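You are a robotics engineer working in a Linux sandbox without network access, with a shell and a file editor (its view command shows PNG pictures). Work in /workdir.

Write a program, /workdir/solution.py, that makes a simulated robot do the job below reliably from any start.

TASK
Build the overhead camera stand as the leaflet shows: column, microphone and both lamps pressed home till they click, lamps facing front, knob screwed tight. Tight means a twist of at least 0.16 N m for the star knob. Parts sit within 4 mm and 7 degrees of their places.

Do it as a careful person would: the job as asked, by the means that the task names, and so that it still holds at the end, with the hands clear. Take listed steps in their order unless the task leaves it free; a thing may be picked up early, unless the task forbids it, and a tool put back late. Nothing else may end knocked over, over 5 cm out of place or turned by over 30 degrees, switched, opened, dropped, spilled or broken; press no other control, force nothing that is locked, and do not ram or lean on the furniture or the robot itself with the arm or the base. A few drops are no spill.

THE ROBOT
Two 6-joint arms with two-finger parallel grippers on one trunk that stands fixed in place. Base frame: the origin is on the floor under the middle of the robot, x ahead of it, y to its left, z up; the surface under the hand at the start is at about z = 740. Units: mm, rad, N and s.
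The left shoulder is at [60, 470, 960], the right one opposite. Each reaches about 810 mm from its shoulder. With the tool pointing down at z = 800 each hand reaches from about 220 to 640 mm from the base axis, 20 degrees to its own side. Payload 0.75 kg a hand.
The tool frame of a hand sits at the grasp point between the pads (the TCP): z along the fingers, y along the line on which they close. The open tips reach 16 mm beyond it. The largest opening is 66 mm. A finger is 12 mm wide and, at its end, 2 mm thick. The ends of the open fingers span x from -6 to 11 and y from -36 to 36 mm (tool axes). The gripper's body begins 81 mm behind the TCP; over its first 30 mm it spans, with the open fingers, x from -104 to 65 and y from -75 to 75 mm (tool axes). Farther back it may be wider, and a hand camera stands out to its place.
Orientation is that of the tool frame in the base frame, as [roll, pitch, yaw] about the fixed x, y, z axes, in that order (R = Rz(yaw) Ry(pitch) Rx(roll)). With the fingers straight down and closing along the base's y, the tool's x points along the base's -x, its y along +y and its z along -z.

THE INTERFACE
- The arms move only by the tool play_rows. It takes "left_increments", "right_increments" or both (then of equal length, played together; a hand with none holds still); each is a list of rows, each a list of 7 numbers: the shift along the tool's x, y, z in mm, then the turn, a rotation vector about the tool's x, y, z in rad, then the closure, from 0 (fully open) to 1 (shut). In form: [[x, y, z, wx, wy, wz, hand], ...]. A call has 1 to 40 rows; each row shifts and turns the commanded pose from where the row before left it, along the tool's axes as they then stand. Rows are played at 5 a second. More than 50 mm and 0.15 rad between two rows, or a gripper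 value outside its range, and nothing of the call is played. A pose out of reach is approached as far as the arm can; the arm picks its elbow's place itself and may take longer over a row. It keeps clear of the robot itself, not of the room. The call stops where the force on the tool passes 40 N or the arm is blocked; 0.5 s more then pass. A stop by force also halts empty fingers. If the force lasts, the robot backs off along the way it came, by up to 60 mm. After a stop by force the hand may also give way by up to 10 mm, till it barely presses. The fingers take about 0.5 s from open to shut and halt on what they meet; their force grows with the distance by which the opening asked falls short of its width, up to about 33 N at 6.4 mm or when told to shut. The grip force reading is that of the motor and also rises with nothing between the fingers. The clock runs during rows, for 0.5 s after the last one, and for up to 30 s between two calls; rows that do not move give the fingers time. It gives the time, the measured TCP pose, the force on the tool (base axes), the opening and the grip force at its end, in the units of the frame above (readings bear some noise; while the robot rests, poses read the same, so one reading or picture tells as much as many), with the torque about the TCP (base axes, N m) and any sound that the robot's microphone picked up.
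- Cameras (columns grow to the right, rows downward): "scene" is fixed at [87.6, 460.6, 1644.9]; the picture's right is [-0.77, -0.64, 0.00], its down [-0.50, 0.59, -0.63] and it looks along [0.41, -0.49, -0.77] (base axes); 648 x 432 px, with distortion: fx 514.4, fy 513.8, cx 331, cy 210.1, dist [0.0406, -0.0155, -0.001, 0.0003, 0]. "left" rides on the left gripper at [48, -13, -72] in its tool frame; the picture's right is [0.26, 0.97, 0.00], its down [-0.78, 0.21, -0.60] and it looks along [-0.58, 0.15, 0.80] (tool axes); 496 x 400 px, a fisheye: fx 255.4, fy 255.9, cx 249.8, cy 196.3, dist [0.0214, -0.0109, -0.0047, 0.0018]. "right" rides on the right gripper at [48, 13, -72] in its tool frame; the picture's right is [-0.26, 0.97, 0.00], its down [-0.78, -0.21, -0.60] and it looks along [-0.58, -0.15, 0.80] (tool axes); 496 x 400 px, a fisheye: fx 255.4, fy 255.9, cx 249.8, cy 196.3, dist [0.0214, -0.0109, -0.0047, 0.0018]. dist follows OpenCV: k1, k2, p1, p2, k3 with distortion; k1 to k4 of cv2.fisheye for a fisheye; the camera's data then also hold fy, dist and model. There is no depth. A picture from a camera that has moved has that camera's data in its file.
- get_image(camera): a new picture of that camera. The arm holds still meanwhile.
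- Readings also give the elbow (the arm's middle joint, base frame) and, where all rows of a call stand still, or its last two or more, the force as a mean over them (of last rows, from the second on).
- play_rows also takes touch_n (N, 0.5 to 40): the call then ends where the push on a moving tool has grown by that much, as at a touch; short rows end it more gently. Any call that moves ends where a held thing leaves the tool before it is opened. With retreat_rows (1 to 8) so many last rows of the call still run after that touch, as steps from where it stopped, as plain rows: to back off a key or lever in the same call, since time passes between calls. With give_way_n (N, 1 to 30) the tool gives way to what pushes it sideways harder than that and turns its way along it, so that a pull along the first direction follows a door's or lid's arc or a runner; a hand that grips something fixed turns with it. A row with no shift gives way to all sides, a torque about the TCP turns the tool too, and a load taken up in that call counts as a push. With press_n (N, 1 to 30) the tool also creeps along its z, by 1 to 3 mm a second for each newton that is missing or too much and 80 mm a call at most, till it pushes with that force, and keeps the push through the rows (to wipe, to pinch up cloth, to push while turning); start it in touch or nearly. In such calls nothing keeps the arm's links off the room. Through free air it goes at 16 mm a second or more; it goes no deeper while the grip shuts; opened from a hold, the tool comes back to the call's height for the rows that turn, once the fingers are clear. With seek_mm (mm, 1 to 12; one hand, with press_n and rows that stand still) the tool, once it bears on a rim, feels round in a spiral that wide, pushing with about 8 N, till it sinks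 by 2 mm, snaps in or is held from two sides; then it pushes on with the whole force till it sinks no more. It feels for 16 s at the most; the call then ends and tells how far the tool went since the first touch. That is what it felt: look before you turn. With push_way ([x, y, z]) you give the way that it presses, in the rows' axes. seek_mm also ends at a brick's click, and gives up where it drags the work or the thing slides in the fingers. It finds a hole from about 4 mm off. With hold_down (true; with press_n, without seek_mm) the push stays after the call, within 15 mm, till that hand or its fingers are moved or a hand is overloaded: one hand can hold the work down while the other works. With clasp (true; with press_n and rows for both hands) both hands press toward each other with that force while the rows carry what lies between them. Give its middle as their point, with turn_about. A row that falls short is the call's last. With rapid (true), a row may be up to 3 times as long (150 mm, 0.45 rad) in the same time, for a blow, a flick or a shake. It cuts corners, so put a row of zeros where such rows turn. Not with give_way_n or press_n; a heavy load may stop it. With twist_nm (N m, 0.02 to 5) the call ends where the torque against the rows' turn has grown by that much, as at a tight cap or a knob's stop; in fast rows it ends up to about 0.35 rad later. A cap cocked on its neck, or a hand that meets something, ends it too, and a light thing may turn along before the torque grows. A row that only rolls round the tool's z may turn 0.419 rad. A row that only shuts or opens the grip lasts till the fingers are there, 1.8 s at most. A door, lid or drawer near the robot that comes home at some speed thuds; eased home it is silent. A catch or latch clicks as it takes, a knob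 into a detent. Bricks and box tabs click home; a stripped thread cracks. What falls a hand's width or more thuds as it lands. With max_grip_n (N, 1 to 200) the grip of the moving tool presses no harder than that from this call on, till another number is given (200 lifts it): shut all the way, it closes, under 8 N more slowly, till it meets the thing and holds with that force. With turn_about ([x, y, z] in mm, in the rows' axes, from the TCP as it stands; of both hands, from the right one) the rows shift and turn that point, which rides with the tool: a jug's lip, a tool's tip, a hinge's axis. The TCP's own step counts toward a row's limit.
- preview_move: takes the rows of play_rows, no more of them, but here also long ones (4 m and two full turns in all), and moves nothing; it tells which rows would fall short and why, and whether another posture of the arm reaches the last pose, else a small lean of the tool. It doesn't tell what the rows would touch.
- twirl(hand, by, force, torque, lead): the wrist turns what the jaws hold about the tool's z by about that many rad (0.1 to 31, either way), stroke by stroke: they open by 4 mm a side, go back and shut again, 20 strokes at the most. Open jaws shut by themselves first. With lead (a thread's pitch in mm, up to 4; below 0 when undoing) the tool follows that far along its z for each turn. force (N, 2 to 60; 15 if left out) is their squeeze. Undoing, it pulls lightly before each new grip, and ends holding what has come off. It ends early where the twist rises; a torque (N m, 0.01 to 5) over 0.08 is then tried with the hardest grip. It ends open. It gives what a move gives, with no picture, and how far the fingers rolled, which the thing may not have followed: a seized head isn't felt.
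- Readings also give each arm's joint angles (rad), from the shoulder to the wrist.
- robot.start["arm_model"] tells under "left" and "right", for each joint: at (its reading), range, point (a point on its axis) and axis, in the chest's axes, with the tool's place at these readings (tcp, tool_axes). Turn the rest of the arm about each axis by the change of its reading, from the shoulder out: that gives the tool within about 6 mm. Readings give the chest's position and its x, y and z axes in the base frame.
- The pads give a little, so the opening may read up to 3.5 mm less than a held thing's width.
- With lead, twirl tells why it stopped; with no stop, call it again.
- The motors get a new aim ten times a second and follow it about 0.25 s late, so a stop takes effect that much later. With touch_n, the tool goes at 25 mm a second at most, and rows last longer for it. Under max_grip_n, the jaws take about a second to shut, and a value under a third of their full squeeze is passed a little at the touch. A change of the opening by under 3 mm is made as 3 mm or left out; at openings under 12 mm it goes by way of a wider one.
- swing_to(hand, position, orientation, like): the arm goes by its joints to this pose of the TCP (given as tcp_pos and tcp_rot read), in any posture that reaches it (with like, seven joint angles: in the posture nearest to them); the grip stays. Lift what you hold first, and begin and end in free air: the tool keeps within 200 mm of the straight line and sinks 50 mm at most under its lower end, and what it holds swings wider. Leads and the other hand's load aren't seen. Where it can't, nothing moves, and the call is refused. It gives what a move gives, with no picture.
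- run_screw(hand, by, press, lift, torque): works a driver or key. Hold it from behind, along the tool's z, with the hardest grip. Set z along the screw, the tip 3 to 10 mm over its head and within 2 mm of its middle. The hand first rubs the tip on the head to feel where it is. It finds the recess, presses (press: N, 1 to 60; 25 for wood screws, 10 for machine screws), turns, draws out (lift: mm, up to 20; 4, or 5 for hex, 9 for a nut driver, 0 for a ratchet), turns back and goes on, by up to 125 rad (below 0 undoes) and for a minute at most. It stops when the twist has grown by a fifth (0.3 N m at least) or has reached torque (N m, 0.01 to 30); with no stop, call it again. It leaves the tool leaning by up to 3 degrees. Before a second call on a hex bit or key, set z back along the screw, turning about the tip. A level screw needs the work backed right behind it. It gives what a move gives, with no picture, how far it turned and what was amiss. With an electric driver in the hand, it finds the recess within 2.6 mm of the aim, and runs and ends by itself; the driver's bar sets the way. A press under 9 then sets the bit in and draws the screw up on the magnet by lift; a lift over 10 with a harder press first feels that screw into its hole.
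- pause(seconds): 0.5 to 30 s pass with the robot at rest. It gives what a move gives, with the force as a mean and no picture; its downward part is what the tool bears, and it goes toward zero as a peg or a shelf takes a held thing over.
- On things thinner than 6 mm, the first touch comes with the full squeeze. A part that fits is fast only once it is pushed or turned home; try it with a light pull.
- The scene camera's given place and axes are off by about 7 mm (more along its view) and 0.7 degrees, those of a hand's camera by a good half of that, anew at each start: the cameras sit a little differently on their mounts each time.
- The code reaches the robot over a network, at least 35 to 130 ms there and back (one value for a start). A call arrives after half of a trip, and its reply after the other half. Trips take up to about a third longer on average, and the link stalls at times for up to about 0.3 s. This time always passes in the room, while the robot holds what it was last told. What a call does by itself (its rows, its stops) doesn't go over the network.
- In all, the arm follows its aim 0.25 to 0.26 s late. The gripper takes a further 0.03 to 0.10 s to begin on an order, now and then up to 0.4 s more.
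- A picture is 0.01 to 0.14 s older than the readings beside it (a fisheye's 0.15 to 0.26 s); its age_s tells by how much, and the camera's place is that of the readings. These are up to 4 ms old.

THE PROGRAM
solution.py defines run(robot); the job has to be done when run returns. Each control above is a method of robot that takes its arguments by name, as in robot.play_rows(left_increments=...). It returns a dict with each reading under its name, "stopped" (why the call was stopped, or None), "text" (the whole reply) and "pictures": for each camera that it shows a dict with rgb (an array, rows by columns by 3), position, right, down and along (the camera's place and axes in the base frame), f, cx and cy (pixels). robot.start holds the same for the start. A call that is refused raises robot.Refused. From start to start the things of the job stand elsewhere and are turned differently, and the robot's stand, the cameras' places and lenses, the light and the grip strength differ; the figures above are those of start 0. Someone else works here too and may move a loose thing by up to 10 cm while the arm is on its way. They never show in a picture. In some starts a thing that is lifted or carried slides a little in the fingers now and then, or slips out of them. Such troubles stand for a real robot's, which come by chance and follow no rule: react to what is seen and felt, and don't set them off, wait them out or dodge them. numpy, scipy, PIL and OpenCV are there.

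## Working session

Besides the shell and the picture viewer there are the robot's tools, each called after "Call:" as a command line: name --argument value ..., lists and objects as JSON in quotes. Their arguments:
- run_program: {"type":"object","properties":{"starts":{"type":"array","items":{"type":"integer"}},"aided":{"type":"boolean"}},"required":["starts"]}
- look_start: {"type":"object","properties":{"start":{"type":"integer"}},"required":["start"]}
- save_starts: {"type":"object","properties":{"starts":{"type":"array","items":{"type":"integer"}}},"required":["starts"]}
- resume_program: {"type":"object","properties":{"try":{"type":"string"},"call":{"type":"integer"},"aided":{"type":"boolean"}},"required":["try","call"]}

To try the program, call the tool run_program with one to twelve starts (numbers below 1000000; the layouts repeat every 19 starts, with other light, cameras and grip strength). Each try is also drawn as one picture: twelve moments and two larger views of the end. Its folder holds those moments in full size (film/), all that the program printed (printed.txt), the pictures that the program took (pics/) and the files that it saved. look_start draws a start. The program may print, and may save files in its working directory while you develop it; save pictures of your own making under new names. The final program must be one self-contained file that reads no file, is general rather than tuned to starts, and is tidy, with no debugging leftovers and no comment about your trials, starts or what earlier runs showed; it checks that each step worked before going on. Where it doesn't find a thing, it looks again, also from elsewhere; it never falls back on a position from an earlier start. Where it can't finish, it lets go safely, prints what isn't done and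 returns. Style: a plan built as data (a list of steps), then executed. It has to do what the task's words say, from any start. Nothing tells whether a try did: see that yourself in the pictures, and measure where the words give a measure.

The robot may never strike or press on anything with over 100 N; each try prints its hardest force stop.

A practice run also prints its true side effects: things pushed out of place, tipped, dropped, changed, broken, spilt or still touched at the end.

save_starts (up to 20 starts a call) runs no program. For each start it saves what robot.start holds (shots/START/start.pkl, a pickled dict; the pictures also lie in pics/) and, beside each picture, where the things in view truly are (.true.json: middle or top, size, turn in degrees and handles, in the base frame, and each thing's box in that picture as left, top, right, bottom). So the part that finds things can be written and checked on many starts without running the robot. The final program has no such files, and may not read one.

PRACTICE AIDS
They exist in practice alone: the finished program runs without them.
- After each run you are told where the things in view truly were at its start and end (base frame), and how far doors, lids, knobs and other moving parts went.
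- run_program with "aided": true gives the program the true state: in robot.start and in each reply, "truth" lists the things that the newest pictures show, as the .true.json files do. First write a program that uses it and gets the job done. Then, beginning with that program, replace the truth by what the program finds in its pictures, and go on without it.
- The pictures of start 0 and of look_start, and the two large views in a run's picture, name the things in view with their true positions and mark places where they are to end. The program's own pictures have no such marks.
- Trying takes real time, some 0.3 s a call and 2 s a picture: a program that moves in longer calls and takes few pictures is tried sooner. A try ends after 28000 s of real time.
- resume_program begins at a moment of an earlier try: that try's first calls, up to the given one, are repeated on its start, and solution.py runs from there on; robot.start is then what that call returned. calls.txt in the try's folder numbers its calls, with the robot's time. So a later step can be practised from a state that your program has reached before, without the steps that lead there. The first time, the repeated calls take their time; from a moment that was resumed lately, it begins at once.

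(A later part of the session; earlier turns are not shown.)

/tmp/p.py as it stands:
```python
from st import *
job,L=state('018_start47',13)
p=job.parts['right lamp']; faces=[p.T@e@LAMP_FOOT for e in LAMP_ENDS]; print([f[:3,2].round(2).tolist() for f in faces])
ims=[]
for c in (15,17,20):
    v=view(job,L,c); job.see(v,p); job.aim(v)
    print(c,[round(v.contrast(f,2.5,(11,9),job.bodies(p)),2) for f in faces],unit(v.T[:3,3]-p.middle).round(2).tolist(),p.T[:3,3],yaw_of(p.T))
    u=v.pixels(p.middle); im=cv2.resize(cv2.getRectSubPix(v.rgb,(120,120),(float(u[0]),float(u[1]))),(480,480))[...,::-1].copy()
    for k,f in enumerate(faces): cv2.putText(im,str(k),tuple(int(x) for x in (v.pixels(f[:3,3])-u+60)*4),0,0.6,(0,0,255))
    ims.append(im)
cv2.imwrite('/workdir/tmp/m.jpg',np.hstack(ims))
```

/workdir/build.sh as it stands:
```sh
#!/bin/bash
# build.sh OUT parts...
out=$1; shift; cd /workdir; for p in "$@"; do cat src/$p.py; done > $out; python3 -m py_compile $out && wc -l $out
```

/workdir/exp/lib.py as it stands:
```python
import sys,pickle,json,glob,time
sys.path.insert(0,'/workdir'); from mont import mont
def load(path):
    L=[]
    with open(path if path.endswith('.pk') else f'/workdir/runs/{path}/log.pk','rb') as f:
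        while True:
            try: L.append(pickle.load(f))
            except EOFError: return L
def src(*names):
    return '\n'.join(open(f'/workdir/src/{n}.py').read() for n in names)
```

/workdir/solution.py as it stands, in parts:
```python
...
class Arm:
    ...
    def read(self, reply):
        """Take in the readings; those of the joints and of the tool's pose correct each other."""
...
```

```bash
cd /workdir; cat src/g_plan.py; cat src/e_parts.py
```

```text
# ---------------------------------------------------------------- planning
STAND_OFF, LIFT, BERTH, WRIST_REACH, ABOVE_ALL = 45.0, 32.0, 28.0, 588.0, 1030.0
LEAFLET_SLOPE, TRUNK_FRONT, TRUNK_TOP = 0.4, 170.0, 850.0


def backed(T, distance):
    """Tool poses drawn back along the fingers."""
    return T @ pose((0, 0, -distance))


def raised(T, height):
    return pose((0, 0, height)) @ T


def strain(arm, *poses):
    """How awkward the worst of some tool poses is for an arm; inf where one is out of reach."""
    costs = []
    for T in poses:
        q = arm.solve(T)
        room, lean = arm.room(q), np.arccos(np.clip(-T[..., 2, 2], -1, 1))
        cost = 1.6 * lean ** 2 + 1.5 * ramp(room, 0.3, 0) ** 2 + 0.1 * q[..., 5] ** 2 + 0.1 * q[..., 3] ** 2
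        costs.append(np.where(room < 0, np.inf, cost + 0.8 * np.maximum(T[..., 2, 0], 0)))
    return np.max(costs, axis=0)


def paced(arm, path, step):
    """Joint angles spread along a path, so that the tool starts and ends gently."""
    places = np.array([arm.chain(q)[0][:3, 3] for q in path])
    lengths = np.maximum(np.abs(np.diff(path, axis=0)).max(1) / 0.1,
                         np.linalg.norm(np.diff(places, axis=0), axis=1) / step)
    way = np.r_[0, np.cumsum(lengths + 1e-6)]
    count = int(1.15 * way[-1] + 2 * min(way[-1], 1)) + 1
    shares = (1 - np.cos(np.arange(1, count + 1) * np.pi / count)) / 2
    return np.stack([np.interp(shares * way[-1], way, joint) for joint in path.T], 1)


def crowding(room):
    """The cost of having only so much room."""
    return np.inf if room < 1.5 else float(2.5 * ramp(room, 10, 1.5) ** 2)


def holds(kind, T):
    """The ways of gripping a part that lies at T, each with the tool's pose in the part's axes."""
    up, found = T[2, :3], []
    for rank, (axes, width, centre) in enumerate(GRIPS[kind]):
        if axes != 'r':
            across = [sign * {'x': EX, 'y': EY}[axis] for axis in axes for sign in (-1, 1)]
        elif abs(up[2]) > 0.97:
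            across = [twin[:3, 0] for twin in twins(kind)]
        else:
            level = unit(np.cross(EZ, up))
            across = [turn(EZ, roll) @ level * sign for roll in (0, -15, 15, -30, 30) for sign in (-1, 1)]
        for y in [y for y in across if abs(y @ up) < 0.72]:
            for lean in np.arange(-64, 65, 8):
                z = turn(y, lean) @ unit((up @ y) * y - up)
                R = np.c_[np.cross(y, z), y, z]
                found.append(SimpleNamespace(tool=pose(centre - R @ PAD, R), width=width, centre=np.array(centre),
                                             round=axes == 'r', cost=0.35 * rank + abs(y @ up)))
    return found


class Planner(Belief):
    """Finds grips and ways that keep the hand clear of what is known to be on the bench."""

    @property
    def headroom(self):
        """How far a fallen part may stick up from whatever it has landed on."""
        return max(t.fallen * min(t.shape.size / 3, 75.0) for t in self.things)

    def clearance(self, points, bodies):
        """How far some points keep from the table, the trunk, the leaflet and these bodies, up to 40 mm."""
        x, y, z = points.T
        ahead = np.maximum(self.leaflet[0] + LEAFLET_SLOPE * (z - TABLE) - x, y - self.leaflet[1])
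        least = min(40.0, z.min() - TABLE, ahead.min(), np.maximum(x - TRUNK_FRONT, z - TRUNK_TOP).min())
        for shape, T in bodies:
            local = carry(inv(T), points)
            near = ((local > shape.bounds[0] - least) & (local < shape.bounds[1] + least)).all(1)
            if near.any():
                least = min(least, shape.distance(local[near]).min())
        return least

    def bound_leaflet(self):
        """The leaflet doesn't stand where things lie."""
        for shape, T in self.bodies():
            x, y, _ = carry(T, shape.skin).T
            over = np.array([x.max() - self.leaflet[0], self.leaflet[1] - y.min()]) + 12
            if over.min() > 0:
                self.leaflet = self.leaflet + over * ([1, 0] if over[0] < 2 * over[1] else [0, -1])

    def room(self, arm, opening, poses, bodies):
        """The hand's clearance in these poses; its body is given a wider berth than its fingers."""
        points = hand_points(round(opening), arm.outward)
        parts = ((points[points[:, 2] > -45], 0.0), (points[points[:, 2] <= -45], 3.0))
        return min(self.clearance(np.vstack([carry(T, part) for T in poses]), bodies) - berth for part, berth in parts)

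    def way(self, arm, goal):
        """Joint angles that take the hand, and what it holds, up, across and down to a pose."""
        start, bodies = arm.T, self.bodies(arm.load)
        points = hand_points(round(arm.width), arm.outward)
        if arm.load:
            points = np.vstack([points, carry(arm.load.local, arm.load.shape.skin)])

        def climb(T, level):
            poses = np.array([raised(T, h) for h in np.linspace(0, max(level - T[2, 3], 0), 6)])
            wrist = poses[:, :3, 3] - WRIST_TO_TCP * T[:3, 2] - arm.shoulder
            reach = max(WRIST_REACH, norm(wrist[0]))
            over = np.linalg.norm(wrist[:, :2], axis=1) - np.sqrt(np.maximum(reach ** 2 - wrist[:, 2] ** 2, 0))
            poses[:, :2, 3] -= np.maximum(over, 0)[:, None] * unit(wrist[:, :2])
            return np.clip(arm.solve(poses), JOINT_LOW + arm.offset - 0.1, JOINT_HIGH + arm.offset + 0.05)

        def least(path):
            return min(self.clearance(carry(arm.chain(q)[0], points), bodies) for q in path)

        best, low = (-np.inf,), ABOVE_ALL if self.headroom else min(start[2, 3], goal[2, 3])
        for level in np.arange(low, max(low + 1, 1130), 25):
            up, down = climb(start, level), climb(goal, level)[::-1]
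            across = np.linspace(up[-1], down[0], int(np.abs(down[0] - up[-1]).max() / 0.03) + 3)
            over, ends = least(across), least([*up[1:], *down[:-1]])
            merit = min(over / BERTH, 1) + min(ends / 6, 1)
            if merit > best[0] + 0.02:
                best = merit, min(over, ends), (up, across, down)
            if over >= BERTH and ends > min(5, least([up[0], down[-1]]) - 1):
                break
        if best[1] < -4:
            raise Trouble('there is no clear way')
        return np.vstack([paced(arm, leg, step) for leg, step in zip(best[2], (20, 26 if arm.load else 34, 20))])

    def viewpoint(self, point, distance, arms, unlike=(), side=None):
        """An arm and a pose from which its camera sees a point well: otherwise than from some poses, or from a side."""
        turns = np.array([facing(heading, lean) for heading in range(-150, 151, 15) for lean in range(-20, 51, 10)])
        options = []
        for arm, extra in product(arms, (0, 50, 100)):
            sight = arm.mount[:3, 3] + (distance + extra) * unit(np.array([16, 0, 32]) - arm.mount[:3, 3])
            poses = np.array([pose(point - R @ sight, R) for R in turns])
            cost = strain(arm, poses) + extra / 70 + 0.15 * np.abs(arm.solve(poses) - arm.joints).sum(1)
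            for T in unlike:
                cost += 3 * ramp(unit(poses[:, :3, 3] - point) @ unit(T[:3, 3] - point), 0.8, 1.0)
            if side is not None:
                cost += 6 * ramp(unit(poses[:, :3, 3] - point) @ side, 0.6, -0.2)
            options += [(c, arm, T) for c, T in zip(cost, poses) if np.isfinite(c)]
        for _, arm, T in sorted(options, key=lambda option: option[0]):
            if self.room(arm, WIDEST, [T, raised(T, -self.headroom)], self.bodies()) > 25:
                return arm, T
        return None, None

    def best_pose(self, poses, opening, arms, bodies, rise=0.0):
        """The arm and the pose among some that is easiest to take up, coming from behind or above."""
        options = [(c + 0.03 * np.abs(arm.solve(T) - arm.joints).sum(), arm, T) for arm in arms
                   for c, T in zip(strain(arm, poses, raised(poses, rise)), poses) if np.isfinite(c)]
        best = (np.inf, None, None)
        for cost, arm, T in sorted(options, key=lambda option: option[0])[:150]:
            if cost < best[0]:
                cost += crowding(self.room(arm, opening, [T, raised(T, rise)], bodies))
                best = min(best, (cost, arm, T), key=lambda option: option[0])
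        return best[1:]

    def plan_move(self, part, start, seats, rise, falls=(0,), lift=LIFT):
        """The best arm, grip and seat for taking a part from a pose to one of some seats, or None."""
        others, options = self.bodies(part), []
        flip = pose(2 * part.shape.bounds.mean(0) * EZ, turn(EX, 180))
        for lying in [start, start @ flip][:1 + (part.kind in REVERSIBLE)]:
            ways = holds(part.kind, lying)
            tools = np.array([way.tool for way in ways]).reshape(-1, 4, 4)
            picks, places = lying @ tools, np.array(seats)[:, None] @ tools
            for arm in self.arms:
                q = arm.solve(picks)
                cost = strain(arm, picks, raised(picks, lift), backed(picks, STAND_OFF)) + [way.cost for way in ways]
                cost = cost + 0.03 * np.abs(q - arm.joints).sum(1) + 0.05 * np.abs(arm.solve(places) - q).sum(2)
                cost += 1.3 * strain(arm, places, raised(places, rise), backed(places, 30))
                options += [(cost[i, j], arm, lying, ways[j], seats[i]) for i, j in np.argwhere(np.isfinite(cost))]
        best, at_pick, tried = None, {}, 0
        for cost, arm, lying, way, seat in sorted(options, key=lambda option: option[0]):
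            if tried > 300 or best and cost > best.cost:
                break
            if (arm, id(way)) not in at_pick:
                at_pick[arm, id(way)] = self.rate_pick(arm, part, lying, way, others)
            extra, opening = at_pick[arm, id(way)]
            if cost + extra < (best.cost if best else np.inf):
                tried, T = tried + 1, seat @ way.tool
                cost += extra + self.rate_release(arm, T, way.width, falls, others)[0]
                cost += 1.5 * self.blind(arm, raised(T, rise), raised(seat, rise - 14)[:3, 3], others)
                if cost < (best.cost if best else np.inf):
                    best = SimpleNamespace(cost=cost, arm=arm, lying=lying, hold=way, seat=seat, opening=opening)
        return best

    def blind(self, arm, T, point, bodies):
        """Whether something stands between a hand's camera and a point."""
        eye = carry(T, arm.mount[:3, 3])
        return any(shape.hit(carry(inv(U), eye), [point - eye] @ U[:3, :3]).min() < 0.8 for shape, U in bodies)

    def rate_release(self, arm, T, width, falls, others):
        """What it costs to let a part go at a tool pose, or from one of some heights above it, and that height."""
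        best = np.inf, 0.0
        for fall in falls:
            room = self.room(arm, width + 9, [backed(raised(T, fall), d) for d in (0, 15, 30)], others)
            best = min(best, (crowding(room) + fall / 25, fall))
            if room > 9:
                break
        return best

    def rate_pick(self, arm, part, lying, way, others):
        """What it costs to take a part in some way, and how far to open the fingers for it."""
        shut = carry(way.tool, hand_points(round(way.width + 2), arm.outward))
        if part.shape.distance(shut).min() < 0.2:
            return np.inf, None
        T = lying @ way.tool
        poses = [backed(T, d) for d in (0, 15, 30, STAND_OFF)]
        return min((crowding(self.room(arm, opening, poses, others)) + extra, opening)
                   for opening, extra in ((min(way.width + 16, WIDEST), 0.0), (way.width + 9, 0.4)))

    def spots(self, part):
        """Free places on the table where a part can be put down: some between the arms, some near the part."""
        left, right = [t.T[:2, 3] for t in self.things if t.kind == 'board']
        front, bodies, spots = min(left[0], right[0]), self.bodies(part), []
        grid = product(np.arange(max(front - 170, 260), front + 200, 20), np.arange(right[1] - 190, left[1] + 190, 20))
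        ring = np.array([[0, 0, 0], *[twin[:3, 0] for twin in twins('knob')]]) * (part.shape.size / 2 + 12)
        free = [np.array([x, y, TABLE]) for x, y in grid if self.clearance(ring + (x, y, TABLE + 16), bodies) > 15.9]
        for ends in [[arm.shoulder for arm in self.arms]] * 3 + [[part.middle]] * 3:
            spots += sorted(free, key=lambda spot: max(norm(spot - end) for end in ends))[:1]
            free = [spot for spot in free if norm(spot - spots[-1]) > 70]
        return spots

    def rests(self, part):
        return [flat(*spot, yaw) @ stance for spot in self.spots(part)
                for number, stance in enumerate(stances(part.kind))
                for yaw in (range(0, 360, 45) if number or HABITS[part.kind][0] else [0])]

    def plan_detour(self, part, seats, rise, falls):
        """A first move that puts a part down so that a second can take it to its seat; failing that, one that
        leaves a fallen part as near to upright as may be; or None."""
        best = None
        for rest in self.rests(part):
            first = self.plan_move(part, part.T, [rest @ twin for twin in twins(part.kind)], 30)
            if first and (not best or first.cost < best.cost):
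                second = self.plan_move(part, first.seat, seats, rise, falls)
                partly = 30 + tilt_of(rest) / 10 if tilt_of(part.T) > max(30, tilt_of(rest) - 10) else np.inf
                first.cost += second.cost + 0.5 * (tilt_of(rest) > 10) if second else partly
                if first.cost < (best.cost if best else np.inf):
                    best = first
        return best

    def plan_rest(self, arm):
        """Where an arm can put down what it holds: upright if it may be, or else back where it was."""
        part = arm.load
        rests = [rest @ twin for rest in self.rests(part) for twin in twins(part.kind)]
        hanging = pose(R=facing(0)) @ part.local
        hanging = raised(hanging, TABLE - carry(hanging, part.shape.skin)[:, 2].min())
        rests = np.array(rests + [shifted(hanging, (*spot[:2], 0)) for spot in self.spots(part)]).reshape(-1, 4, 4)
        poses = rests @ inv(part.local)
        costs = strain(arm, poses, raised(poses, 30)) + 1 - rests[:, 2, 2] + 5 * (np.abs(rests[:, 2, :3]).max(1) < 0.99)
        for i in np.argsort(costs):
            if costs[i] == np.inf:
                break
            if self.rate_release(arm, poses[i], arm.width, (0, 5), self.bodies(part))[0] < np.inf:
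                return rests[i]
        return part.origin


# ---------------------------------------------------------------- the kit
# Every part has z up from its foot and its front toward -y, as it sits in the finished stand.
TABLE, BOARD = 740.0, 18.0


def kit_shapes():
    kit = {name: Shape() for name in ('base', 'battery', 'column', 'short spacer', 'long spacer', 'lamp bar',
                                      'lamp', 'boom', 'knob', 'counterweight', 'microphone', 'camera')}
    kit['board'] = Shape(3.0)
    kit['board'].box(0, 0, 250, 250, 0, BOARD, 'wood', foot=0.5)
    s = kit['base']
    s.box(0, 0, 160, 140, 0, 16, 'dark', fillet=3.8, foot=0.5)
    s.box(0, 20, 39.8, 39.8, 16, 52, 'dark', hole=(20.7, 20.7, 18, 1.9))
    s.box(48.1, -45, 53.6, 31.7, 16, 36, 'dark', hole=(45.5, 23.6, 18, 1.8))
    kit['battery'].box(0, 0, 44, 22, 0, 75, 'teal', fillet=4)
    kit['column'].box(0, 0, 20, 20, 0, 146, 'metal')
    kit['column'].drum(0, 0, 3.6, 146, 160, 'metal', side=0.5, top=0.5, foot=0)
    kit['short spacer'].box(0, 0, 29.8, 29.8, 0, 22, 'orange', hole=(20.9, 20.9, -1, 1.4))
    kit['long spacer'].box(0, 0, 29.7, 29.7, 0, 40, 'dark', hole=(20.9, 20.9, -1, 1.4))
    s = kit['lamp bar']
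    s.box(0, 0, 194, 36, 0, 12, 'metal')
    s.box(0, 0, 30.7, 30.7, 12, 26, 'metal', hole=(20.9, 20.9, -1, 1.4))
    for x in (-78, 78):
        s.box(x, 0, 8.9, 8.9, 12, 19.7, 'metal', weight=0.6)
    kit['lamp'].box(0, 0, 35.8, 28, 0, 36.2, 'dark', fillet=2)
    kit['lamp'].patch((-15.3, -14, 5.3), (15.3, -14, 32.5), 'light')
    s = kit['boom']
    s.box(0, -3.1, 36, 166, 0, 12, 'metal')
    s.box(0, 0, 30.7, 30.7, 12, 26, 'metal', hole=(20.9, 20.9, -1, 1.4))
    s.drum(0, 60, 4.9, 12, 28.6, 'metal')
    s.drum(0, -55, 3.9, 12, 20, 'metal')
    s.box(0, -112.1, 69.8, 52, 0, 15.7, 'dark', hole=(61.7, 43.8, 4, 1.4))
    s.ring(12, -112.1, 4, 12.9, 1, -1)
    s = kit['knob']
    s.star(7, 18, 15.6, 0.2, 13.1, 27.1, 'red', fillet=2)
    s.drum(0, 0, 16.1, 0, 3.7, 'dark', top=0, foot=1.5, side=0)
    s.drum(0, 0, 8, 3.7, 13.1, 'dark', top=0, foot=0)
    kit['counterweight'].drum(0, 0, 17.9, 0, 24, 'yellow', bore=5.2)
    kit['microphone'].drum(0, 0, 7.7, 0, 26.3, 'dark', top=0)
    kit['microphone'].ball(34.3, 11.3, 'metal')
    s = kit['camera']
    s.box(0, 0, 60, 42, 0, 28, 'white', fillet=3)
    s.patch((-26.2, -15.9, 28), (14.2, 15.9, 28), 'dark', 8)
    s.drum(12, 0, 11, -11, 0, 'dark', top=0)
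    for y in (-11.5, 0, 11.5):
        s.drum(21.8, y, 3.3, 27, 28.1, 'red' if y > 0 else None, foot=0, side=0)
    return kit


SHAPES = kit_shapes()

# For each kind: how many times it looks the same in a full turn (0 if round), and the ways
# in which it can lie, each as a turn from upright about its own x or y.
UPRIGHT, ON_BACK, ON_FRONT, ON_SIDE, OTHER_SIDE, INVERTED = (EX, 0), (EX, -90), (EX, 90), (EY, 90), (EY, -90), (EY, 180)
HABITS = {
    'board': (4, [UPRIGHT]),
    'base': (1, [UPRIGHT]),
    'boom': (1, [UPRIGHT, INVERTED, ON_SIDE, OTHER_SIDE]),
    'lamp bar': (2, [UPRIGHT, INVERTED, ON_BACK]),
    'camera': (1, [UPRIGHT, (EY, -19), INVERTED, ON_BACK, ON_FRONT, ON_SIDE, OTHER_SIDE]),
    'battery': (2, [UPRIGHT, ON_BACK, ON_SIDE]),
    'knob': (0, [UPRIGHT, INVERTED, ON_BACK]),
    'counterweight': (0, [UPRIGHT, ON_BACK, (EX, 40)]),
    'short spacer': (4, [UPRIGHT, ON_BACK]),
    'column': (4, [UPRIGHT, ON_BACK]),
    'lamp': (1, [UPRIGHT, ON_BACK, ON_FRONT, ON_SIDE, OTHER_SIDE]),
    'long spacer': (4, [UPRIGHT, ON_BACK]),
    'microphone': (0, [UPRIGHT, (EX, 85)]),
}

# The parts in the order in which they are looked for: kind, board, and the nest that the board has for it.
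NESTS = {
    'boom': ('boom', 'right', (-80, 36, 26)),
    'lamp bar': ('lamp bar', 'left', (0, 5, 26)),
    'camera': ('camera', 'right', (60, -75, 18)),
    'column': ('column', 'left', (-70, 85, 4)),
    'left lamp': ('lamp', 'left', (-45, -75, 18)),
    'right lamp': ('lamp', 'left', (45, -75, 18)),
    'battery': ('battery', 'right', (70, 85, 4)),
    'knob': ('knob', 'right', (0, -5, 18)),
    'counterweight': ('counterweight', 'right', (0, 85, 18)),
    'short spacer': ('short spacer', 'left', (70, 85, 18)),
    'long spacer': ('long spacer', 'left', (0, 85, 18)),
    'microphone': ('microphone', 'right', (75, 5, 18)),
}

# Where a part is gripped, best first: the axes along which the fingers may close ('r' for any way across a
# round part), its width there, and the middle of the grip.
GRIPS = {
    'base': [('xy', 39.6, (0, 20, 36)), ('y', 31.7, (48, -45, 31))],
    'battery': [('y', 22, (0, 0, 56)), ('x', 44, (0, 0, 56))],
    'column': [('xy', 20, (0, 0, 100)), ('xy', 20, (0, 0, 125))],
    'short spacer': [('xy', 29.6, (0, 0, 12)), ('xy', 29.6, (0, 0, 15))],
    'long spacer': [('xy', 29.6, (0, 0, 26)), ('xy', 29.6, (0, 0, 31))],
    'lamp bar': [('y', 36, (0, 0, 7)), ('x', 31, (0, 0, 22))],
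    'boom': [('x', 36, (0, 0, 7)), ('y', 31, (0, 0, 22))],
    'lamp': [('x', 36, (0, 0, 18)), ('y', 28, (0, 0, 18)), ('x', 36, (0, 0, 24))],
    'knob': [('r', 34.6, (0, 0, 17)), ('r', 34.6, (0, 0, 20))],
    'counterweight': [('r', 35.8, (0, 0, 13)), ('r', 35.8, (0, 0, 16))],
    'microphone': [('r', 15.4, (0, 0, 12)), ('r', 22.4, (0, 0, 34.3))],
    'camera': [('y', 42, (0, 0, 18.5)), ('y', 42, (0, 0, 23.5)), ('y', 42, (0, 0, 14)), ('x', 60, (0, 0, 14))],
}
GROUND = ('board', 'base')
SIDED = ('lamp', 'camera')
REVERSIBLE = ('battery', 'short spacer', 'long spacer', 'counterweight')

# A lamp's outline is the same from front and back, and on each of its four ends.
HALF_TURN = flat(0, 0, 0, 180)
LAMP_ENDS = [pose(18 * EZ, turn(EY, 90 * i)) @ pose(-18 * EZ) for i in range(4)]
LAMP_FRONT, LAMP_FOOT = pose((0, -14, 18), turn(EX, 90)), pose(R=turn(EX, 180))


def twins(kind):
    """The turns about its upright axis that leave a part looking the same."""
    fold = HABITS[kind][0] or 24
    return [flat(0, 0, 0, 360 * i / fold) for i in range(fold)]


def flips(kind):
    """No turn, and the turns that put a part upside down with its main body staying where it is."""
    middle = pose(SHAPES[kind].solids[0].mid)
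    return [np.eye(4), *[middle @ pose(R=turn(axis, 180)) @ inv(middle) for axis in (EX, EY) if kind not in GROUND]]


def stances(kind):
    """The poses in which a part can lie on the plane z = 0, with its middle over the origin."""
    shape, poses = SHAPES[kind], []
    for axis, degrees in HABITS[kind][1]:
        T = pose(R=turn(axis, degrees))
        foot = carry(T, shape.skin)[:, 2].min() if degrees else 0.0
        poses.append(shifted(T, -carry(T, shape.bounds.mean(0)) * [1, 1, 0] - foot * EZ))
    return poses


# ---------------------------------------------------------------- the gripper
PAD, TIP = np.array([3.0, 0, 9]), np.array([3.0, 0, 16])


@lru_cache(64)
def hand_points(opening, outward):
    """Points on the hand, in the tool's axes."""
    fingers = [(x, side * (opening / 2 + y), 16 - d) for d in (0, 4, 9, 15, 22, 30, 39, 49, 60, 71, 83, 95)
               for x in np.linspace(-2.5 - min(0.36 * d, 29.5), 8.5 + min(0.28 * d, 18.5), 3)
               for y in np.linspace(0, 2 + min(0.42 * d, 36), 3) for side in (-1, 1)]
    lens = -13 * outward
    blocks = [((-32, -75, -100), (22, 75, -81), 9), ((-38, -35, -225), (30, 35, -100), 16),
              ((-104, -26, -140), (-35, 26, -93), 12), ((38, lens - 12, -92), (65, lens + 12, -66), 10)]
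    return np.vstack([fingers, *[Solid('box', lo, hi).skin(pitch) for lo, hi, pitch in blocks]])


def finger_pieces(opening):
    """Corner points of the convex pieces that make up both fingers, in the tool's axes."""
    heel = [(-32.5, 8.5, -68.5), (-12.4, 35.4, -68.5)]
    wedge = [(x, y, 16) for x in (-1.8, 7.9) for y in (0.1, 1.6)] + [(18.5, 24.8, -37), (15.9, 4.8, -28.8)]
    bulge = [(16.6 + 10 * np.cos(a), y, -49.4 + 10 * np.sin(a)) for a in np.arange(12) * np.pi / 6 for y in (7.8, 26.4)]
    carriage = list(product((-32, 20), (6, 45), (-66, -80)))
    return [(np.array(piece) + [0, opening / 2, 0]) * [1, side, 1]
            for piece in (wedge + heel, bulge + heel, bulge + carriage) for side in (-1, 1)]


def fingers_shape(opening, camera):
    """The outline of the fingers' pointed ends."""
    shape = Shape(1.5)
    for piece in finger_pieces(opening)[:2]:
        for a, b in rim(piece, camera):
            low, high = sorted((a, b), key=lambda p: p[2])
            if high[2] > 0:
                low = high + (low - high) * min(1.0, 42 / max(high[2] - low[2], 1))
                sight = unit(camera[:3, 3] - high)
                shape.line(low, high, sight, sight)
    return shape


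def mask_fingers(view):
    tool = view.T @ inv(view.arm.mount)
    mask = np.zeros_like(view.free)
    share = np.linspace(0, 1, 8)[:, None]
    for piece in finger_pieces(view.opening):
        border = np.vstack([a + share * (b - a) for a, b in rim(piece, view.arm.mount)])
        cv2.fillPoly(mask, [np.rint(view.pixels(carry(tool, border))).astype(np.int32)], 1)
    view.free[cv2.dilate(mask, disc(9)) > 0] = 0
```

```bash
cd /workdir; ./build.sh solution.py a_geom b_shape c_arm d_view e_parts f_world g_plan h_job i_job; cp solution.py vers/final_040.py; awk 'length>120' solution.py | wc -l; python3 -m pyflakes solution.py 2>&1 | head; cd exp; cat fake.py | head -60
```

```text
2485 solution.py
0
python3.13: No module named pyflakes
from lib import *
exec(src('a_geom','b_shape','c_arm','d_view','e_parts','f_world','g_plan','h_job','i_job'))
np.set_printoptions(precision=1,suppress=True,linewidth=200)
KIND={'camera stand base':'base','battery pack':'battery','camera boom':'boom','small camera':'camera','square column':'column','little lamp':'lamp','star knob':'knob','boom parts board':'right','column parts board':'left','short spacer':0,'long spacer':0,'lamp bar':0,'counterweight':0,'microphone':0}
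def layout(s):
    D={}
    L=[t for f in glob.glob(f'/workdir/shots/{s}/**/*.true.json',recursive=True) for j in [json.load(open(f))] for t in (j if isinstance(j,list) else j.get('things',j.get('truth')))]
    for r in glob.glob('/workdir/runs/008_*'):
        if int(r.split('start')[-1])%19==s and s in(1,10): L+=[t for n,k,o in load(r+'/log.pk') for t in o.get('truth',[])]
    for t in L:
        if t['name'] in KIND: D[KIND[t['name']] or t['name']]=t
    return D
class Fake:
    class Refused(Exception): pass
    def __init__(s,n):
        s.start=pickle.load(open(f'/workdir/shots/{n}/start.pkl','rb')); s.r=dict(s.start); s.rows=s.calls=0; s.w=0; s.rolls=0
        s.arms={a:Arm(s,a) for a in('left','right')}; s.T={a:s.arms[a].T for a in s.arms}
    def play_rows(s,**k):
        s.calls+=1; s.r['stopped']=None
        if 'twist_nm' in k and s.rolls>=8: k={a:(b[:2] if 'incr' in a else b) for a,b in k.items()}
        for a,arm in s.arms.items():
            for r in k.get(a+'_increments',[]):
                assert norm(r[:3])<=50 and (norm(r[3:6])<=0.15 or norm(r[:5])==0 and abs(r[5])<0.419),r
                s.rows+=1; s.T[a]=s.T[a]@pose(r[:3],rot(r[3:6])); s.r[a+'_grip_width']=max(66*(1-r[6]),s.w)
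            s.r[a+'_tcp_pos']=s.T[a][:3,3]; s.r[a+'_tcp_rot']=Rotation.from_matrix(s.T[a][:3,:3]).as_euler('xyz')
            s.r[a+'_joint angles']=np.insert(arm.solve(s.T[a])*np.where([1,0,0,1,0,1],-arm.outward,1),2,0)
        if 'twist_nm' in k:
            s.rolls+=1
            if s.rolls>8: s.r['stopped']='torque'
        s.r['heard']='snap' if s.pressing else ''; json.dumps(k); return s.r
    pressing=False
    def swing_to(s,**k): json.dumps(k); return dict(s.r,stopped=None)
    def twirl(s,**k): return dict(s.r,stopped='twist')
Arm.lead=lambda s,q,sense:np.zeros(6)
Arm.give=lambda s,f:np.zeros(6)
class Dry(Job):
    def survey(s):
        D=layout(s.n)
        if 'left' not in D: D['left']=dict(centre=[D['right']['centre'][0]+30,D['right']['centre'][1]+520,0],yaw=-90)
        for k,b in s.boards.items(): s.put(b,flat(*D[k]['centre'][:2],740,D[k]['yaw']),np.ones(6))
        s.put(s.base,flat(*D['base']['centre'][:2],740,D['base']['yaw']),np.ones(6))
        for n,(kind,side,nest) in NESTS.items():
            T=s.boards[side].T@pose(nest); t=D.get(kind); p=s.parts[n]
            if t and kind in('battery','knob','counterweight','short spacer','long spacer','microphone'):
                R=turn(EZ,t['yaw'] if not 30<t['tilt']<50 else 0)@turn(EX,t['tilt']); T=pose(t['centre']-R@p.shape.bounds.mean(0),R)
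                if t['tilt']>5: T=shifted(T,EZ*(s.floor(np.array([t['centre']],float))[0]-carry(T,p.shape.skin)[:,2].min()))
            s.put(p,T,np.ones(6))
        s.corner=s.boards['right'].T[:2,3]-[219,375]; s.leaflet=s.boards['right'].T[:2,3]+[135,320]; s.bound_leaflet()
        for a in s.arms: s.park(a)
        if s.mod: s.mod(s)
        s.out+=f' {s.base.T[:2,3]}'
    def do_site(s,b): super().do_site(b); s.out+=f'->{s.base.T[:2,3]} c{s.stand_cost(s.base.T[None])[0]:.1f} y{yaw_of(s.base.T):.0f}'
    def do_tighten(s,p): s.robot.w=34; super().do_tighten(p); s.robot.w=0
    def do_press(s,p): s.robot.pressing=True; super().do_press(p); s.robot.pressing=False
    def look(s,arm,*w): s.looks+=1; return SimpleNamespace(fits={t:1 for t in s.things},belied=False,stand=1,T=arm.T)
    def choose(s,*a): return 1
    def search(s,p): pass
    def find_front(s,p): pass
    def find_foot(s,p): p.tumbled=False
    def attempt(s,f,*a):
```

```bash
cd /workdir; cat src/d_view.py
```

```text
# ---------------------------------------------------------------- pictures
GREYS = ('metal', 'white')


class View:
    """One picture of a hand's camera, its fisheye lens, and the camera's pose as far as it is known."""

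    def __init__(self, picture):
        self.rgb = np.asarray(picture['rgb'])
        self.height, self.width = self.rgb.shape[:2]
        self.focal = np.array([picture['f'], picture['fy']], float)
        self.centre = np.array([picture['cx'], picture['cy']], float)
        self.dist = np.array(picture['dist'], float)
        axes = np.array([picture[k] for k in ('right', 'down', 'along')], float).T
        self.T = pose(picture['position'], Rotation.from_matrix(axes).as_matrix())
        self.smooth = cv2.GaussianBlur(self.rgb.astype(np.float32), (0, 0), 0.7)
        self.free = np.zeros((self.height, self.width), np.uint8)
        self.free[3:-3, 3:-3] = 1
        v, u = np.indices(self.free.shape)
        self.free[np.hypot(u - self.centre[0], v - self.centre[1]) > 1.03 * self.focal[0]] = 0

    def stretch(self, angle):
        k, s = self.dist, angle * angle
        return 1 + s * (k[0] + s * (k[1] + s * (k[2] + s * k[3])))

    def pixels(self, points):
        """Pixels of points in the outer frame."""
        x = (np.asarray(points, float) - self.T[:3, 3]) @ self.T[:3, :3]
        r = np.maximum(np.hypot(x[..., 0], x[..., 1]), 1e-9)
        angle = np.minimum(np.arctan2(r, x[..., 2]), 1.6)
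        return x[..., :2] * (angle * self.stretch(angle) / r)[..., None] * self.focal + self.centre

    def rays(self, pixels):
        xy = (np.asarray(pixels, float).reshape(-1, 2) - self.centre) / self.focal
        angle = r = np.maximum(np.linalg.norm(xy, axis=1), 1e-9)
        for _ in range(4):
            angle = r / self.stretch(angle)
        return np.c_[xy * (np.sin(angle) / r)[:, None], np.cos(angle)] @ self.T[:3, :3].T

    def on_level(self, pixels, z):
        d = self.rays(pixels)
        return self.T[:3, 3] + d * ((z - self.T[2, 3]) / np.minimum(d[:, 2], -1e-3))[:, None]

    def at(self, image, uv):
        """An image's values at these pixels, zero outside."""
        u, v = np.rint(uv[..., 0]).astype(int), np.rint(uv[..., 1]).astype(int)
        inside = (u >= 0) & (u < self.width) & (v >= 0) & (v < self.height)
        values = image[np.clip(v, 0, self.height - 1), np.clip(u, 0, self.width - 1)]
        return values * (inside if values.ndim == inside.ndim else inside[..., None])

    def sort_colours(self, cast=None):
        """Rate each pixel for each paint, against the table's grey. Gives the camera's colour cast."""
        log = np.log(self.smooth + 2)
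        uv = np.mgrid[0:self.width:6, 0:self.height:6].reshape(2, -1).T
        spots = self.at(log, uv[(self.at(self.free, uv) > 0) & (self.rays(uv)[:, 2] < -0.25)])
        spots = spots if len(spots) > 50 else log[self.free > 0]
        spots = spots[spots[:, 1] > np.percentile(spots[:, 1], 88) - 0.42]
        if cast is None:
            tint = spots - spots[:, 1:2]
            cast = np.median(tint[tint[:, 2] > np.percentile(tint[:, 2], 45)], axis=0)
        log -= np.float32(cast + np.median(spots[:, 1]))
        a, b, light = log[..., 0] - log[..., 1], log[..., 2] - log[..., 1], log[..., 1]
        hue, vivid = np.degrees(np.arctan2(-b, a)), np.hypot(a, b)
        warm = ramp(0.5 * a - 0.85 * b, 0.10, 0.17)
        grey = ramp(vivid, 0.3, 0.2) * (1 - warm)
        paints = dict(wood=warm * ramp(vivid, 0.62, 0.48) * ramp(hue, 30, 42) * ramp(light, -0.9, -0.6),
                      yellow=ramp(vivid, 0.42, 0.6) * ramp(np.abs(hue - 78), 19, 13),
                      orange=ramp(vivid, 0.34, 0.5) * ramp(np.abs(hue - 44), 19, 13),
                      red=ramp(vivid, 0.25, 0.45) * ramp(np.abs(hue - 6), 24, 15),
                      teal=ramp(-a, 0.12, 0.3) * ramp(np.abs(b), 0.32, 0.2),
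                      dark=ramp(light, -0.25, -0.5) * ramp(vivid, 0.55, 0.4),
                      metal=np.maximum(grey, 0.35 * ramp(vivid, 0.4, 0.3)) * ramp(light, -0.95, -0.6),
                      white=np.maximum(grey, 0.35 * ramp(vivid, 0.4, 0.3)) * ramp(light, -0.7, -0.35),
                      light=ramp(light, -0.75, -0.4))
        tones = np.clip(np.dstack([400 * a, 400 * b, 200 * light]) + 128, 0, 255)
        odd = unlike_table(tones[::3, ::3], (paints['white'] * self.free)[::3, ::3] > 0.8, paints['wood'][::3, ::3])
        paints['odd'] = cv2.resize(odd, (self.width, self.height))
        self.paints = {name: (255 * rating).astype(np.uint8) for name, rating in paints.items()}
        return cast

    def silhouette(self):
        """A copy that shows only the wood, without the gaps that the parts leave in it."""
        view = copy(self)
        wood = cv2.morphologyEx(self.paints['wood'] * self.free, cv2.MORPH_OPEN, disc(5))
        wood = cv2.morphologyEx(wood, cv2.MORPH_CLOSE, disc(45))
        view.smooth = cv2.GaussianBlur(np.dstack([wood] * 3).astype(np.float32), (0, 0), 1.2)
        view.paints = dict(self.paints, wood=wood)
        return view

    def unburnt(self):
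        """A copy without the areas that are burnt out to white. What is all but white, yet warm, counts as wood."""
        view, red, blue = copy(self), self.smooth[..., 0], self.smooth[..., 2]
        view.free = self.free * (cv2.erode(np.uint8(blue > 250), disc(7)) == 0)
        wood = np.uint8(255 * ramp(red, 250, 253) * ramp(red - blue, 4, 12))
        view.paints = dict(self.paints, wood=np.maximum(self.paints['wood'], wood))
        return view

    def border(self, solid, T):
        """The outline, in pixels, of the box round a solid."""
        corners = carry(T, list(product(*zip(solid.lo, solid.hi))))
        if (carry(inv(self.T), corners)[:, 2] < 3).any():
            return None
        share = np.linspace(0, 1, 5)[:, None]
        points = np.vstack([a + share * (b - a) for a, b in rim(corners, self.T)])
        return np.rint(self.pixels(points)).astype(np.int32)

    def unexplained(self, paint, bodies):
        """The pixels of a paint that stand out and belong to none of these bodies."""
        rating = self.paints[paint].copy()
        if paint in GREYS:
            rating = cv2.multiply(rating, self.paints['odd'], scale=1 / 255)
        alike = GREYS if paint in GREYS else (paint,)
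        for shape, T in bodies:
            for solid in shape.solids:
                border = self.border(solid, T) if solid.paint in alike else None
                if border is not None:
                    cv2.fillPoly(rating, [border], 0)
                    cv2.polylines(rating, [border], True, 0, 3)
        return rating

    def colours(self, shape, T, others):
        """How well the picture's colours bear out a shape, from 0 to 1."""
        uv = self.pixels(carry(T, shape.corners))
        lo, hi = uv.min(0), uv.max(0)
        lo, hi = np.maximum(lo - 0.15 * (hi - lo), 0), np.minimum(hi + 0.15 * (hi - lo), self.free.shape[::-1])
        uv = np.mgrid[lo[0]:hi[0]:28j, lo[1]:hi[1]:28j].reshape(2, -1).T
        uv = uv[self.at(self.free, uv) > 0]
        eye, rays = self.T[:3, 3], self.rays(uv)
        depth = shape.hit(carry(inv(T), eye), rays @ T[:3, :3])
        inside = np.isfinite(depth.min(0))
        shown = inside & ~self.hidden(eye + rays * np.minimum(depth.min(0), 1e4)[:, None], others)
        agree, count = 0.0, 0.0
        for i, solid in enumerate(shape.solids):
            if solid.paint:
                own = uv[shown & (depth.argmin(0) == i)]
                agree, count = agree + self.at(self.paints[solid.paint], own).sum() / 255, count + len(own)
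        paint = shape.solids[0].paint
        spill = 0 if paint in GREYS else self.at(self.unexplained(paint, others), uv[~inside]).sum() / 255
        return float(agree / max(count, 1)), float(spill / max(count, 1))

    def contrast(self, face, inner, outer, bodies):
        """By how much, as a logarithm, a square round the middle of a face is lighter than the darker part of a
        frame round it; nan where the face doesn't show. The face's z points outward, the frame has two half widths."""
        square = np.array([(x, y, 0) for x, y in product(np.linspace(-1, 1, 5), repeat=2)])
        points = carry(face, np.vstack([square * inner, square[np.abs(square).max(1) == 1] * (*outer, 0)]))
        uv, sight = self.pixels(points), self.T[:3, 3] - face[:3, 3]
        shown = (self.at(self.free, uv) > 0) & ~self.hidden(points, bodies)
        light = np.where(shown, np.log(self.at(self.smooth, uv)[:, :2].mean(1) + 2), np.nan)
        if unit(sight) @ face[:3, 2] < max(0.18, norm(sight) / 850) or min(shown[:25].mean(), shown[25:].mean()) < 0.5:
            return np.nan
        return float(np.nanmean(light[:25]) - np.nanpercentile(light[25:], 30))

    def hidden(self, points, bodies, slack=1.2):
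        """Which points lie behind one of the bodies, given as (shape, pose)."""
        eye = self.T[:3, 3]
        rays = points - eye
        reach = 1 - slack / np.linalg.norm(rays, axis=1)
        out = np.zeros(len(points), bool)
        for shape, T in bodies:
            if shape.solids and len(points):
                out |= shape.hit(carry(inv(T), eye), rays @ T[:3, :3]).min(0) < reach
        return out

    def in_line(self, shape, T, bodies):
        """Those of the bodies that may stand between the camera and a shape."""
        def cone(shape, T):
            sight = carry(T, shape.bounds.mean(0)) - self.T[:3, 3]
            return unit(sight), np.arcsin(shape.size / 2 / norm(sight)) if norm(sight) > shape.size / 2 else np.pi
        if not shape.solids:
            return []
        sight, width = cone(shape, T)
        return [body for body in bodies for other, extra in [cone(*body)]
                if np.arccos(np.clip(sight @ other, -1, 1)) < width + extra]

    def marks(self, shape, T, others=(), spacing=3.5):
        """The points of a shape's lines that this picture shows."""
        rows = shape.outline(carry(inv(T), self.T[:3, 3]))
        index = np.nonzero(rows[:, 9] > 0)[0]
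        rows = rows[index]
        X = carry(T, rows[:, :3])
        uv = self.pixels(X)
        step = self.pixels(X + 0.5 * rows[:, 3:6] @ T[:3, :3].T) - uv
        pitch = 2 * np.linalg.norm(step, axis=1) * shape.pitch
        stride = np.clip(np.rint(spacing / np.maximum(pitch, 0.1)), 1, 8).astype(int)
        keep = index % stride == 0
        keep[keep] = ~self.hidden(carry(T, rows[keep, 6:9]), [(shape, T)])
        whole = (rows[keep, 9] * stride[keep]).sum()
        keep &= self.at(self.free, uv) > 0
        keep[keep] = ~self.hidden(X[keep], others)
        X, uv, normal = X[keep], uv[keep], unit(step[keep])[:, ::-1] * [-1, 1]
        pull = np.stack([((self.pixels(X + 0.01 * e) - uv) * normal).sum(1) * 100 for e in np.eye(3)], 1)
        return SimpleNamespace(uv=uv, normal=normal, weight=rows[keep, 9], line=rows[keep, 10].astype(int),
                               share=(rows[keep, 9] * stride[keep]).sum() / max(whole, 1e-6),
                               scale=np.linalg.norm(pull, axis=1), pull=np.c_[pull, np.cross(X - T[:3, 3], pull)])

    def edges(self, marks, reach):
        """Offsets along each mark's normal, and how strong an edge lies at each."""
        d = np.arange(-reach - 1, reach + 1.01, 0.5)
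        spots = (marks.uv[:, None] + d[None, :, None] * marks.normal[:, None]).astype(np.float32)
        along = (marks.normal[:, None, ::-1] * [1, -1]).astype(np.float32)
        colour = sum(cv2.remap(self.smooth, spots + s * along, None, cv2.INTER_LINEAR,
                               borderMode=cv2.BORDER_REPLICATE) for s in (-1.2, 0, 1.2)) / 3
        slope = (colour[:, 2:] - colour[:, :-2]) / np.sqrt(colour[:, 1:-1].mean(2, keepdims=True) + 12)
        total, count = slope.copy(), np.ones(len(slope))
        same = (marks.line[1:] == marks.line[:-1]) & (np.linalg.norm(np.diff(marks.uv, axis=0), axis=1) < 9)
        total[1:] += slope[:-1] * same[:, None, None]
        total[:-1] += slope[1:] * same[:, None, None]
        count[1:] += same
        count[:-1] += same
        slope = total / count[:, None, None]
        grey = slope.mean(2, keepdims=True)
        strength = np.sqrt(grey[..., 0] ** 2 + 2.0 * ((slope - grey) ** 2).mean(2))
        strength *= self.at(self.free, spots[:, 1:-1])
        a, b, c = strength[:, :-2], strength[:, 1:-1], strength[:, 2:]
        peak = (b > a) & (b >= c) & (a > 0) & (c > 0)
        return d[2:-2] + peak * 0.25 * (a - c) / np.minimum(a - 2 * b + c, -1e-6), peak * b

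    def edge_map(self, blur):
        """For each pixel and each of eight directions, how clearly an edge runs that way nearby."""
        scale = 1 / np.sqrt(self.smooth.mean(2, keepdims=True) + 12)
        across, down = [cv2.Scharr(self.smooth, -1, *order) * scale / 32 for order in ((1, 0), (0, 1))]
        real, imaginary = [cv2.blur(part.mean(2), (3, 3)) for part in (down ** 2 - across ** 2, -2 * across * down)]
        clear = clearness(np.hypot(real, imaginary) ** 0.5) * self.free
        askew = np.cos(np.arctan2(imaginary, real)[..., None] - np.arange(8) * np.pi / 4)
        near = cv2.dilate(np.float32(clear[..., None] * ramp(askew, 0.7, 0.9)), disc(2 * blur - 1))
        near = cv2.GaussianBlur(near, (0, 0), 0.6 * blur)
        return near - 0.6 * near.mean(2, keepdims=True)

    def glance(self, shape, poses, edge_map, ratings):
        """For many poses of a shape at once, and roughly: how much of its lines lies on edges and how much of
        its material on its colours, each beside the share that is in view."""
        lines = shape.packed[::1 + len(shape.packed) // 70]
        eyes = np.einsum('nji,nj->ni', poses[:, :3, :3], self.T[:3, 3] - poses[:, :3, 3])
        front = np.max([eyes @ n.T - (lines[:, :3] * n).sum(1) for n in (lines[:, 6:9], lines[:, 9:12])], axis=0) > 0
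        uv = self.pixels(carry_all(poses, lines[:, :3]))
        run = self.pixels(carry_all(poses, lines[:, :3] + lines[:, 3:6])) - uv
        way = np.rint(np.arctan2(run[..., 1], run[..., 0]) * 8 / np.pi).astype(int) % 8
        weight = front * lines[:, 13] / np.maximum(front @ lines[:, 13], 1e-6)[:, None] * self.at(self.free, uv)
        edges = np.take_along_axis(self.at(edge_map, uv), way[..., None], 2)[..., 0]
        points, paints = zip(*shape.core(20))
        uv = self.pixels(carry_all(poses, points))
        shown = self.at(self.free, uv)
        colours = np.array([self.at(ratings[paint], uv[:, i]) for i, paint in enumerate(paints)]).T / 255
        return np.array([(edges * weight).sum(1), weight.sum(1), (colours * shown).mean(1), shown.mean(1)])

    def match(self, marks, width):
        """For each mark the offset of the likeliest edge, and how clear that edge is (0 to 1)."""
        d, strength = self.edges(marks, np.ceil(2.2 * width + 1))
        clear = clearness(strength)
        best = np.argmax(clear * strength ** 0.3 * np.exp(-0.5 * (d / width) ** 2), axis=1)
        rows = np.arange(len(d))
        return d[rows, best], clear[rows, best]

    def scan(self, marks, cover, rng):
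        """Of the nudges that a covariance allows, the one that lays most marks on edges."""
        width = np.sqrt(((marks.pull @ cover) * marks.pull).sum(1)).mean()
        reach = np.ceil(min(3 * width + 3, 45))
        clear = clearness(self.edges(marks, reach)[1], 0.45).astype(np.float32)
        stiff = np.linalg.inv(cover)
        mean, rows = np.zeros(6), np.arange(len(clear))
        for blur in np.geomspace(max(1.0, width / 3), 0.8, 3):
            near = cv2.dilate(clear, np.ones((1, 2 * int(blur) + 1), np.uint8))
            near = cv2.blur(cv2.dilate(near, np.ones((1, 3), np.uint8)), (2 * int(blur) + 3, 1))
            near[:, [0, -1]] = near.mean(1, keepdims=True)
            tries = mean + rng.standard_normal((500, 6)) @ np.linalg.cholesky(cover).T
            tries[0] = mean
            at = np.clip(np.rint(2 * (tries @ marks.pull.T + reach)).astype(int), 0, near.shape[1] - 1)
            score = near[rows, at] @ marks.weight / marks.weight.sum() - 0.004 * ((tries @ stiff) * tries).sum(1)
            best = tries[np.argsort(-score)[:20]]
            mean, cover = best[0], np.cov(best.T) + 0.02 * cover
        return mean

    def align(self, shape, start, cover, others=(), guess=None, seed=0):
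        """Fit a shape to the picture's edges, from a pose known to within a covariance."""
        rng, stiff = np.random.default_rng(seed), np.linalg.inv(cover)
        T, search = start, cover
        if guess is not None:
            near = spread(3 + shape.size / 60, 50, 30, min(12, 900 / shape.size))
            T, search = guess, np.linalg.inv(stiff + np.diag(near ** -2.0))
        others = self.in_line(shape, T, others)
        for width in (0, 0, 1.8, 1.2, 1.0):
            marks = self.marks(shape, T, others)
            if len(marks.uv) < 8:
                return None
            if not width:
                if np.sqrt(((marks.pull @ search) * marks.pull).sum(1)).mean() > 1.2:
                    T, search = nudged(T, self.scan(marks, search, rng)), search / 9
                continue
            grain = 0.55 + 0.16 * marks.scale
            offset, clear = self.match(marks, width * np.median(grain) / 0.8)
            trust = marks.weight * clear / grain ** 2 / (1 + 0.25 * np.bincount(marks.line)[marks.line])
            step, drift = np.zeros(6), gap(T, start)
            for _ in range(4):
                miss = (offset - marks.pull @ step) / grain
                weighted = marks.pull.T * trust / (1 + (miss / width) ** 2) ** 2
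                knowledge = 2 * weighted @ marks.pull
                step = np.linalg.solve(knowledge + stiff, 2 * weighted @ offset - stiff @ drift)
            T = nudged(T, step)
        hit = clear * np.exp(-0.5 * ((offset - marks.pull @ step) / grain) ** 2)
        drift = gap(T, start)
        edges = float(hit @ marks.weight / marks.weight.sum())
        agree, spill = self.colours(shape, T, others) if shape.solids else (1.0, 0.0)
        return SimpleNamespace(T=T, knowledge=knowledge, edges=edges, agree=agree, spill=spill,
                               score=edges * agree, share=marks.share, count=float(marks.weight.sum()),
                               surprise=float(np.sqrt(drift @ stiff @ drift)))


def ramp(x, zero, one):
    return np.clip((np.float32(x) - zero) / (one - zero), 0, 1)


def unlike_table(tones, pale, wood):
    """How much each pixel stands out from the table's top round it, by more than a shadow; on a board, all do."""
    pale = cv2.erode(np.float32(pale), disc(3))[..., None] + np.float32(1e-4)
    table = cv2.blur(tones * pale, (31, 31)) / cv2.blur(pale, (31, 31))[..., None]
    table = cv2.medianBlur(np.uint8(np.where(pale > 0.5, tones, table)), 31)
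    boards = cv2.erode(cv2.morphologyEx(cv2.medianBlur(wood, 3), cv2.MORPH_CLOSE, disc(21), borderValue=0), disc(3))
    change = tones - table
    return np.max([ramp(np.abs(change[..., :2]).max(2), 10, 24), ramp(change[..., 2], 8, 24),
                   ramp(-change[..., 2], 30, 70), boards], axis=0)


def disc(size):
    return cv2.getStructuringElement(cv2.MORPH_ELLIPSE, (size, size))


def rim(points, camera):
    """The pairs of points between which the outline of their hull runs, seen from a camera."""
    x = carry(inv(camera), points)
    flat_view = (x[:, :2] / np.maximum(x[:, 2:], 2)).astype(np.float32)
    hull = points[cv2.convexHull(flat_view, returnPoints=False)[:, 0]]
    return list(zip(hull, np.roll(hull, -1, axis=0)))


def clearness(strength, faint=0.2):
    return strength ** 2 / (strength ** 2 + faint ** 2)
```

```bash
cd /workdir/exp; time timeout 560 python3 fake.py 0 3 2>&1 | tail -20; cd ..; cat > exp/unused.py <<'E'
import re,ast,sys
src=open('/workdir/solution.py').read(); tree=ast.parse(src)
names=set()
for n in ast.walk(tree):
    if isinstance(n,(ast.FunctionDef,ast.ClassDef)): names.add(n.name)
    if isinstance(n,ast.Name) and isinstance(n.ctx,ast.Store): names.add(n.id)
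    if isinstance(n,ast.Attribute) and isinstance(n.ctx,ast.Store): names.add(n.attr)
    if isinstance(n,ast.alias): names.add(n.asname or n.name)
    if isinstance(n,ast.arg): names.add(n.arg)
print([n for n in sorted(names) if len(re.findall(r'\b'+n+r'\b',src))<2])
E
python3 exp/unused.py; grep -n "print\|open(\|#" solution.py | head -40
```

```text
0 102s r2870 c334 l113  [531. -23.] ba:L4(40,40) ba:R3(24,24) ba:R3(8,8)->[347.6 -36.8] c0.0 y-87 ba:R0(0,0) co:L1(16,16) shsp:L3(16,16)f30 laba:L2(16,16)w36f18 lela:L0(0,0) rila:L3(16,16)DETOUR rila:R2(32,32) losp:L1(16,16) bo:R1(0,0)w36 kn:R0(0,0) co:R1(8,8) mi:R0(0,0)w22 ca:R1(0,0)f6
3 29s r2671 c316 l105  [503.  17.] ba:L3(32,32) ba:L3(16,16)->[343.9  29.2] c0.1 y-90 ba:R0(0,0) co:L0(0,0) shsp:L2(8,8)f30 laba:L1(0,0)w31f12 lela:L0(0,0) rila:L2(16,16) losp:L0(8,8) bo:R1(16,16)w31 kn:R1(16,16) co:R2(24,24) mi:R1(8,8)w22 ca:R1(0,0)f6
['do_find', 'do_press', 'do_site', 'do_tighten', 'do_unscrew']
14:# ---------------------------------------------------------------- geometry
110:# ---------------------------------------------------------------- shapes
331:# ---------------------------------------------------------------- arms
553:# ---------------------------------------------------------------- pictures
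891:# ---------------------------------------------------------------- the kit
892:# Every part has z up from its foot and its front toward -y, as it sits in the finished stand.
942:# For each kind: how many times it looks the same in a full turn (0 if round), and the ways
943:# in which it can lie, each as a turn from upright about its own x or y.
961:# The parts in the order in which they are looked for: kind, board, and the nest that the board has for it.
977:# Where a part is gripped, best first: the axes along which the fingers may close ('r' for any way across a
978:# round part), its width there, and the middle of the grip.
997:# A lamp's outline is the same from front and back, and on each of its four ends.
1025:# ---------------------------------------------------------------- the gripper
1074:# ---------------------------------------------------------------- what is known of the bench
1419:# ---------------------------------------------------------------- planning
1677:# ---------------------------------------------------------------- looking and handling
1678:# How a part may have moved in the fingers since the last look: by how far it slid down, and the doubt of that.
2022:# ---------------------------------------------------------------- the job
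2068:# For each kind that is pressed: the height at which the fingertips press it, and their opening.
2070:# The forces of a press, call by call. A call ends at 40 N, so a stiff fit needs its last push all at once.
2099:# The steps that put the column home again, should it come out of its click once the stack is on it.
2126:            print('Trouble:', trouble)
2485:    print('Not done: ' + ', '.join(f'{action} the {name}' for action, name in undone) if undone else 'All is done.')
real	2m12.482s
user	2m17.919s
sys	0m0.298s
```

```bash
cd /workdir; cmp solution.py vers/final_040.py && echo same
```

```text
same
```

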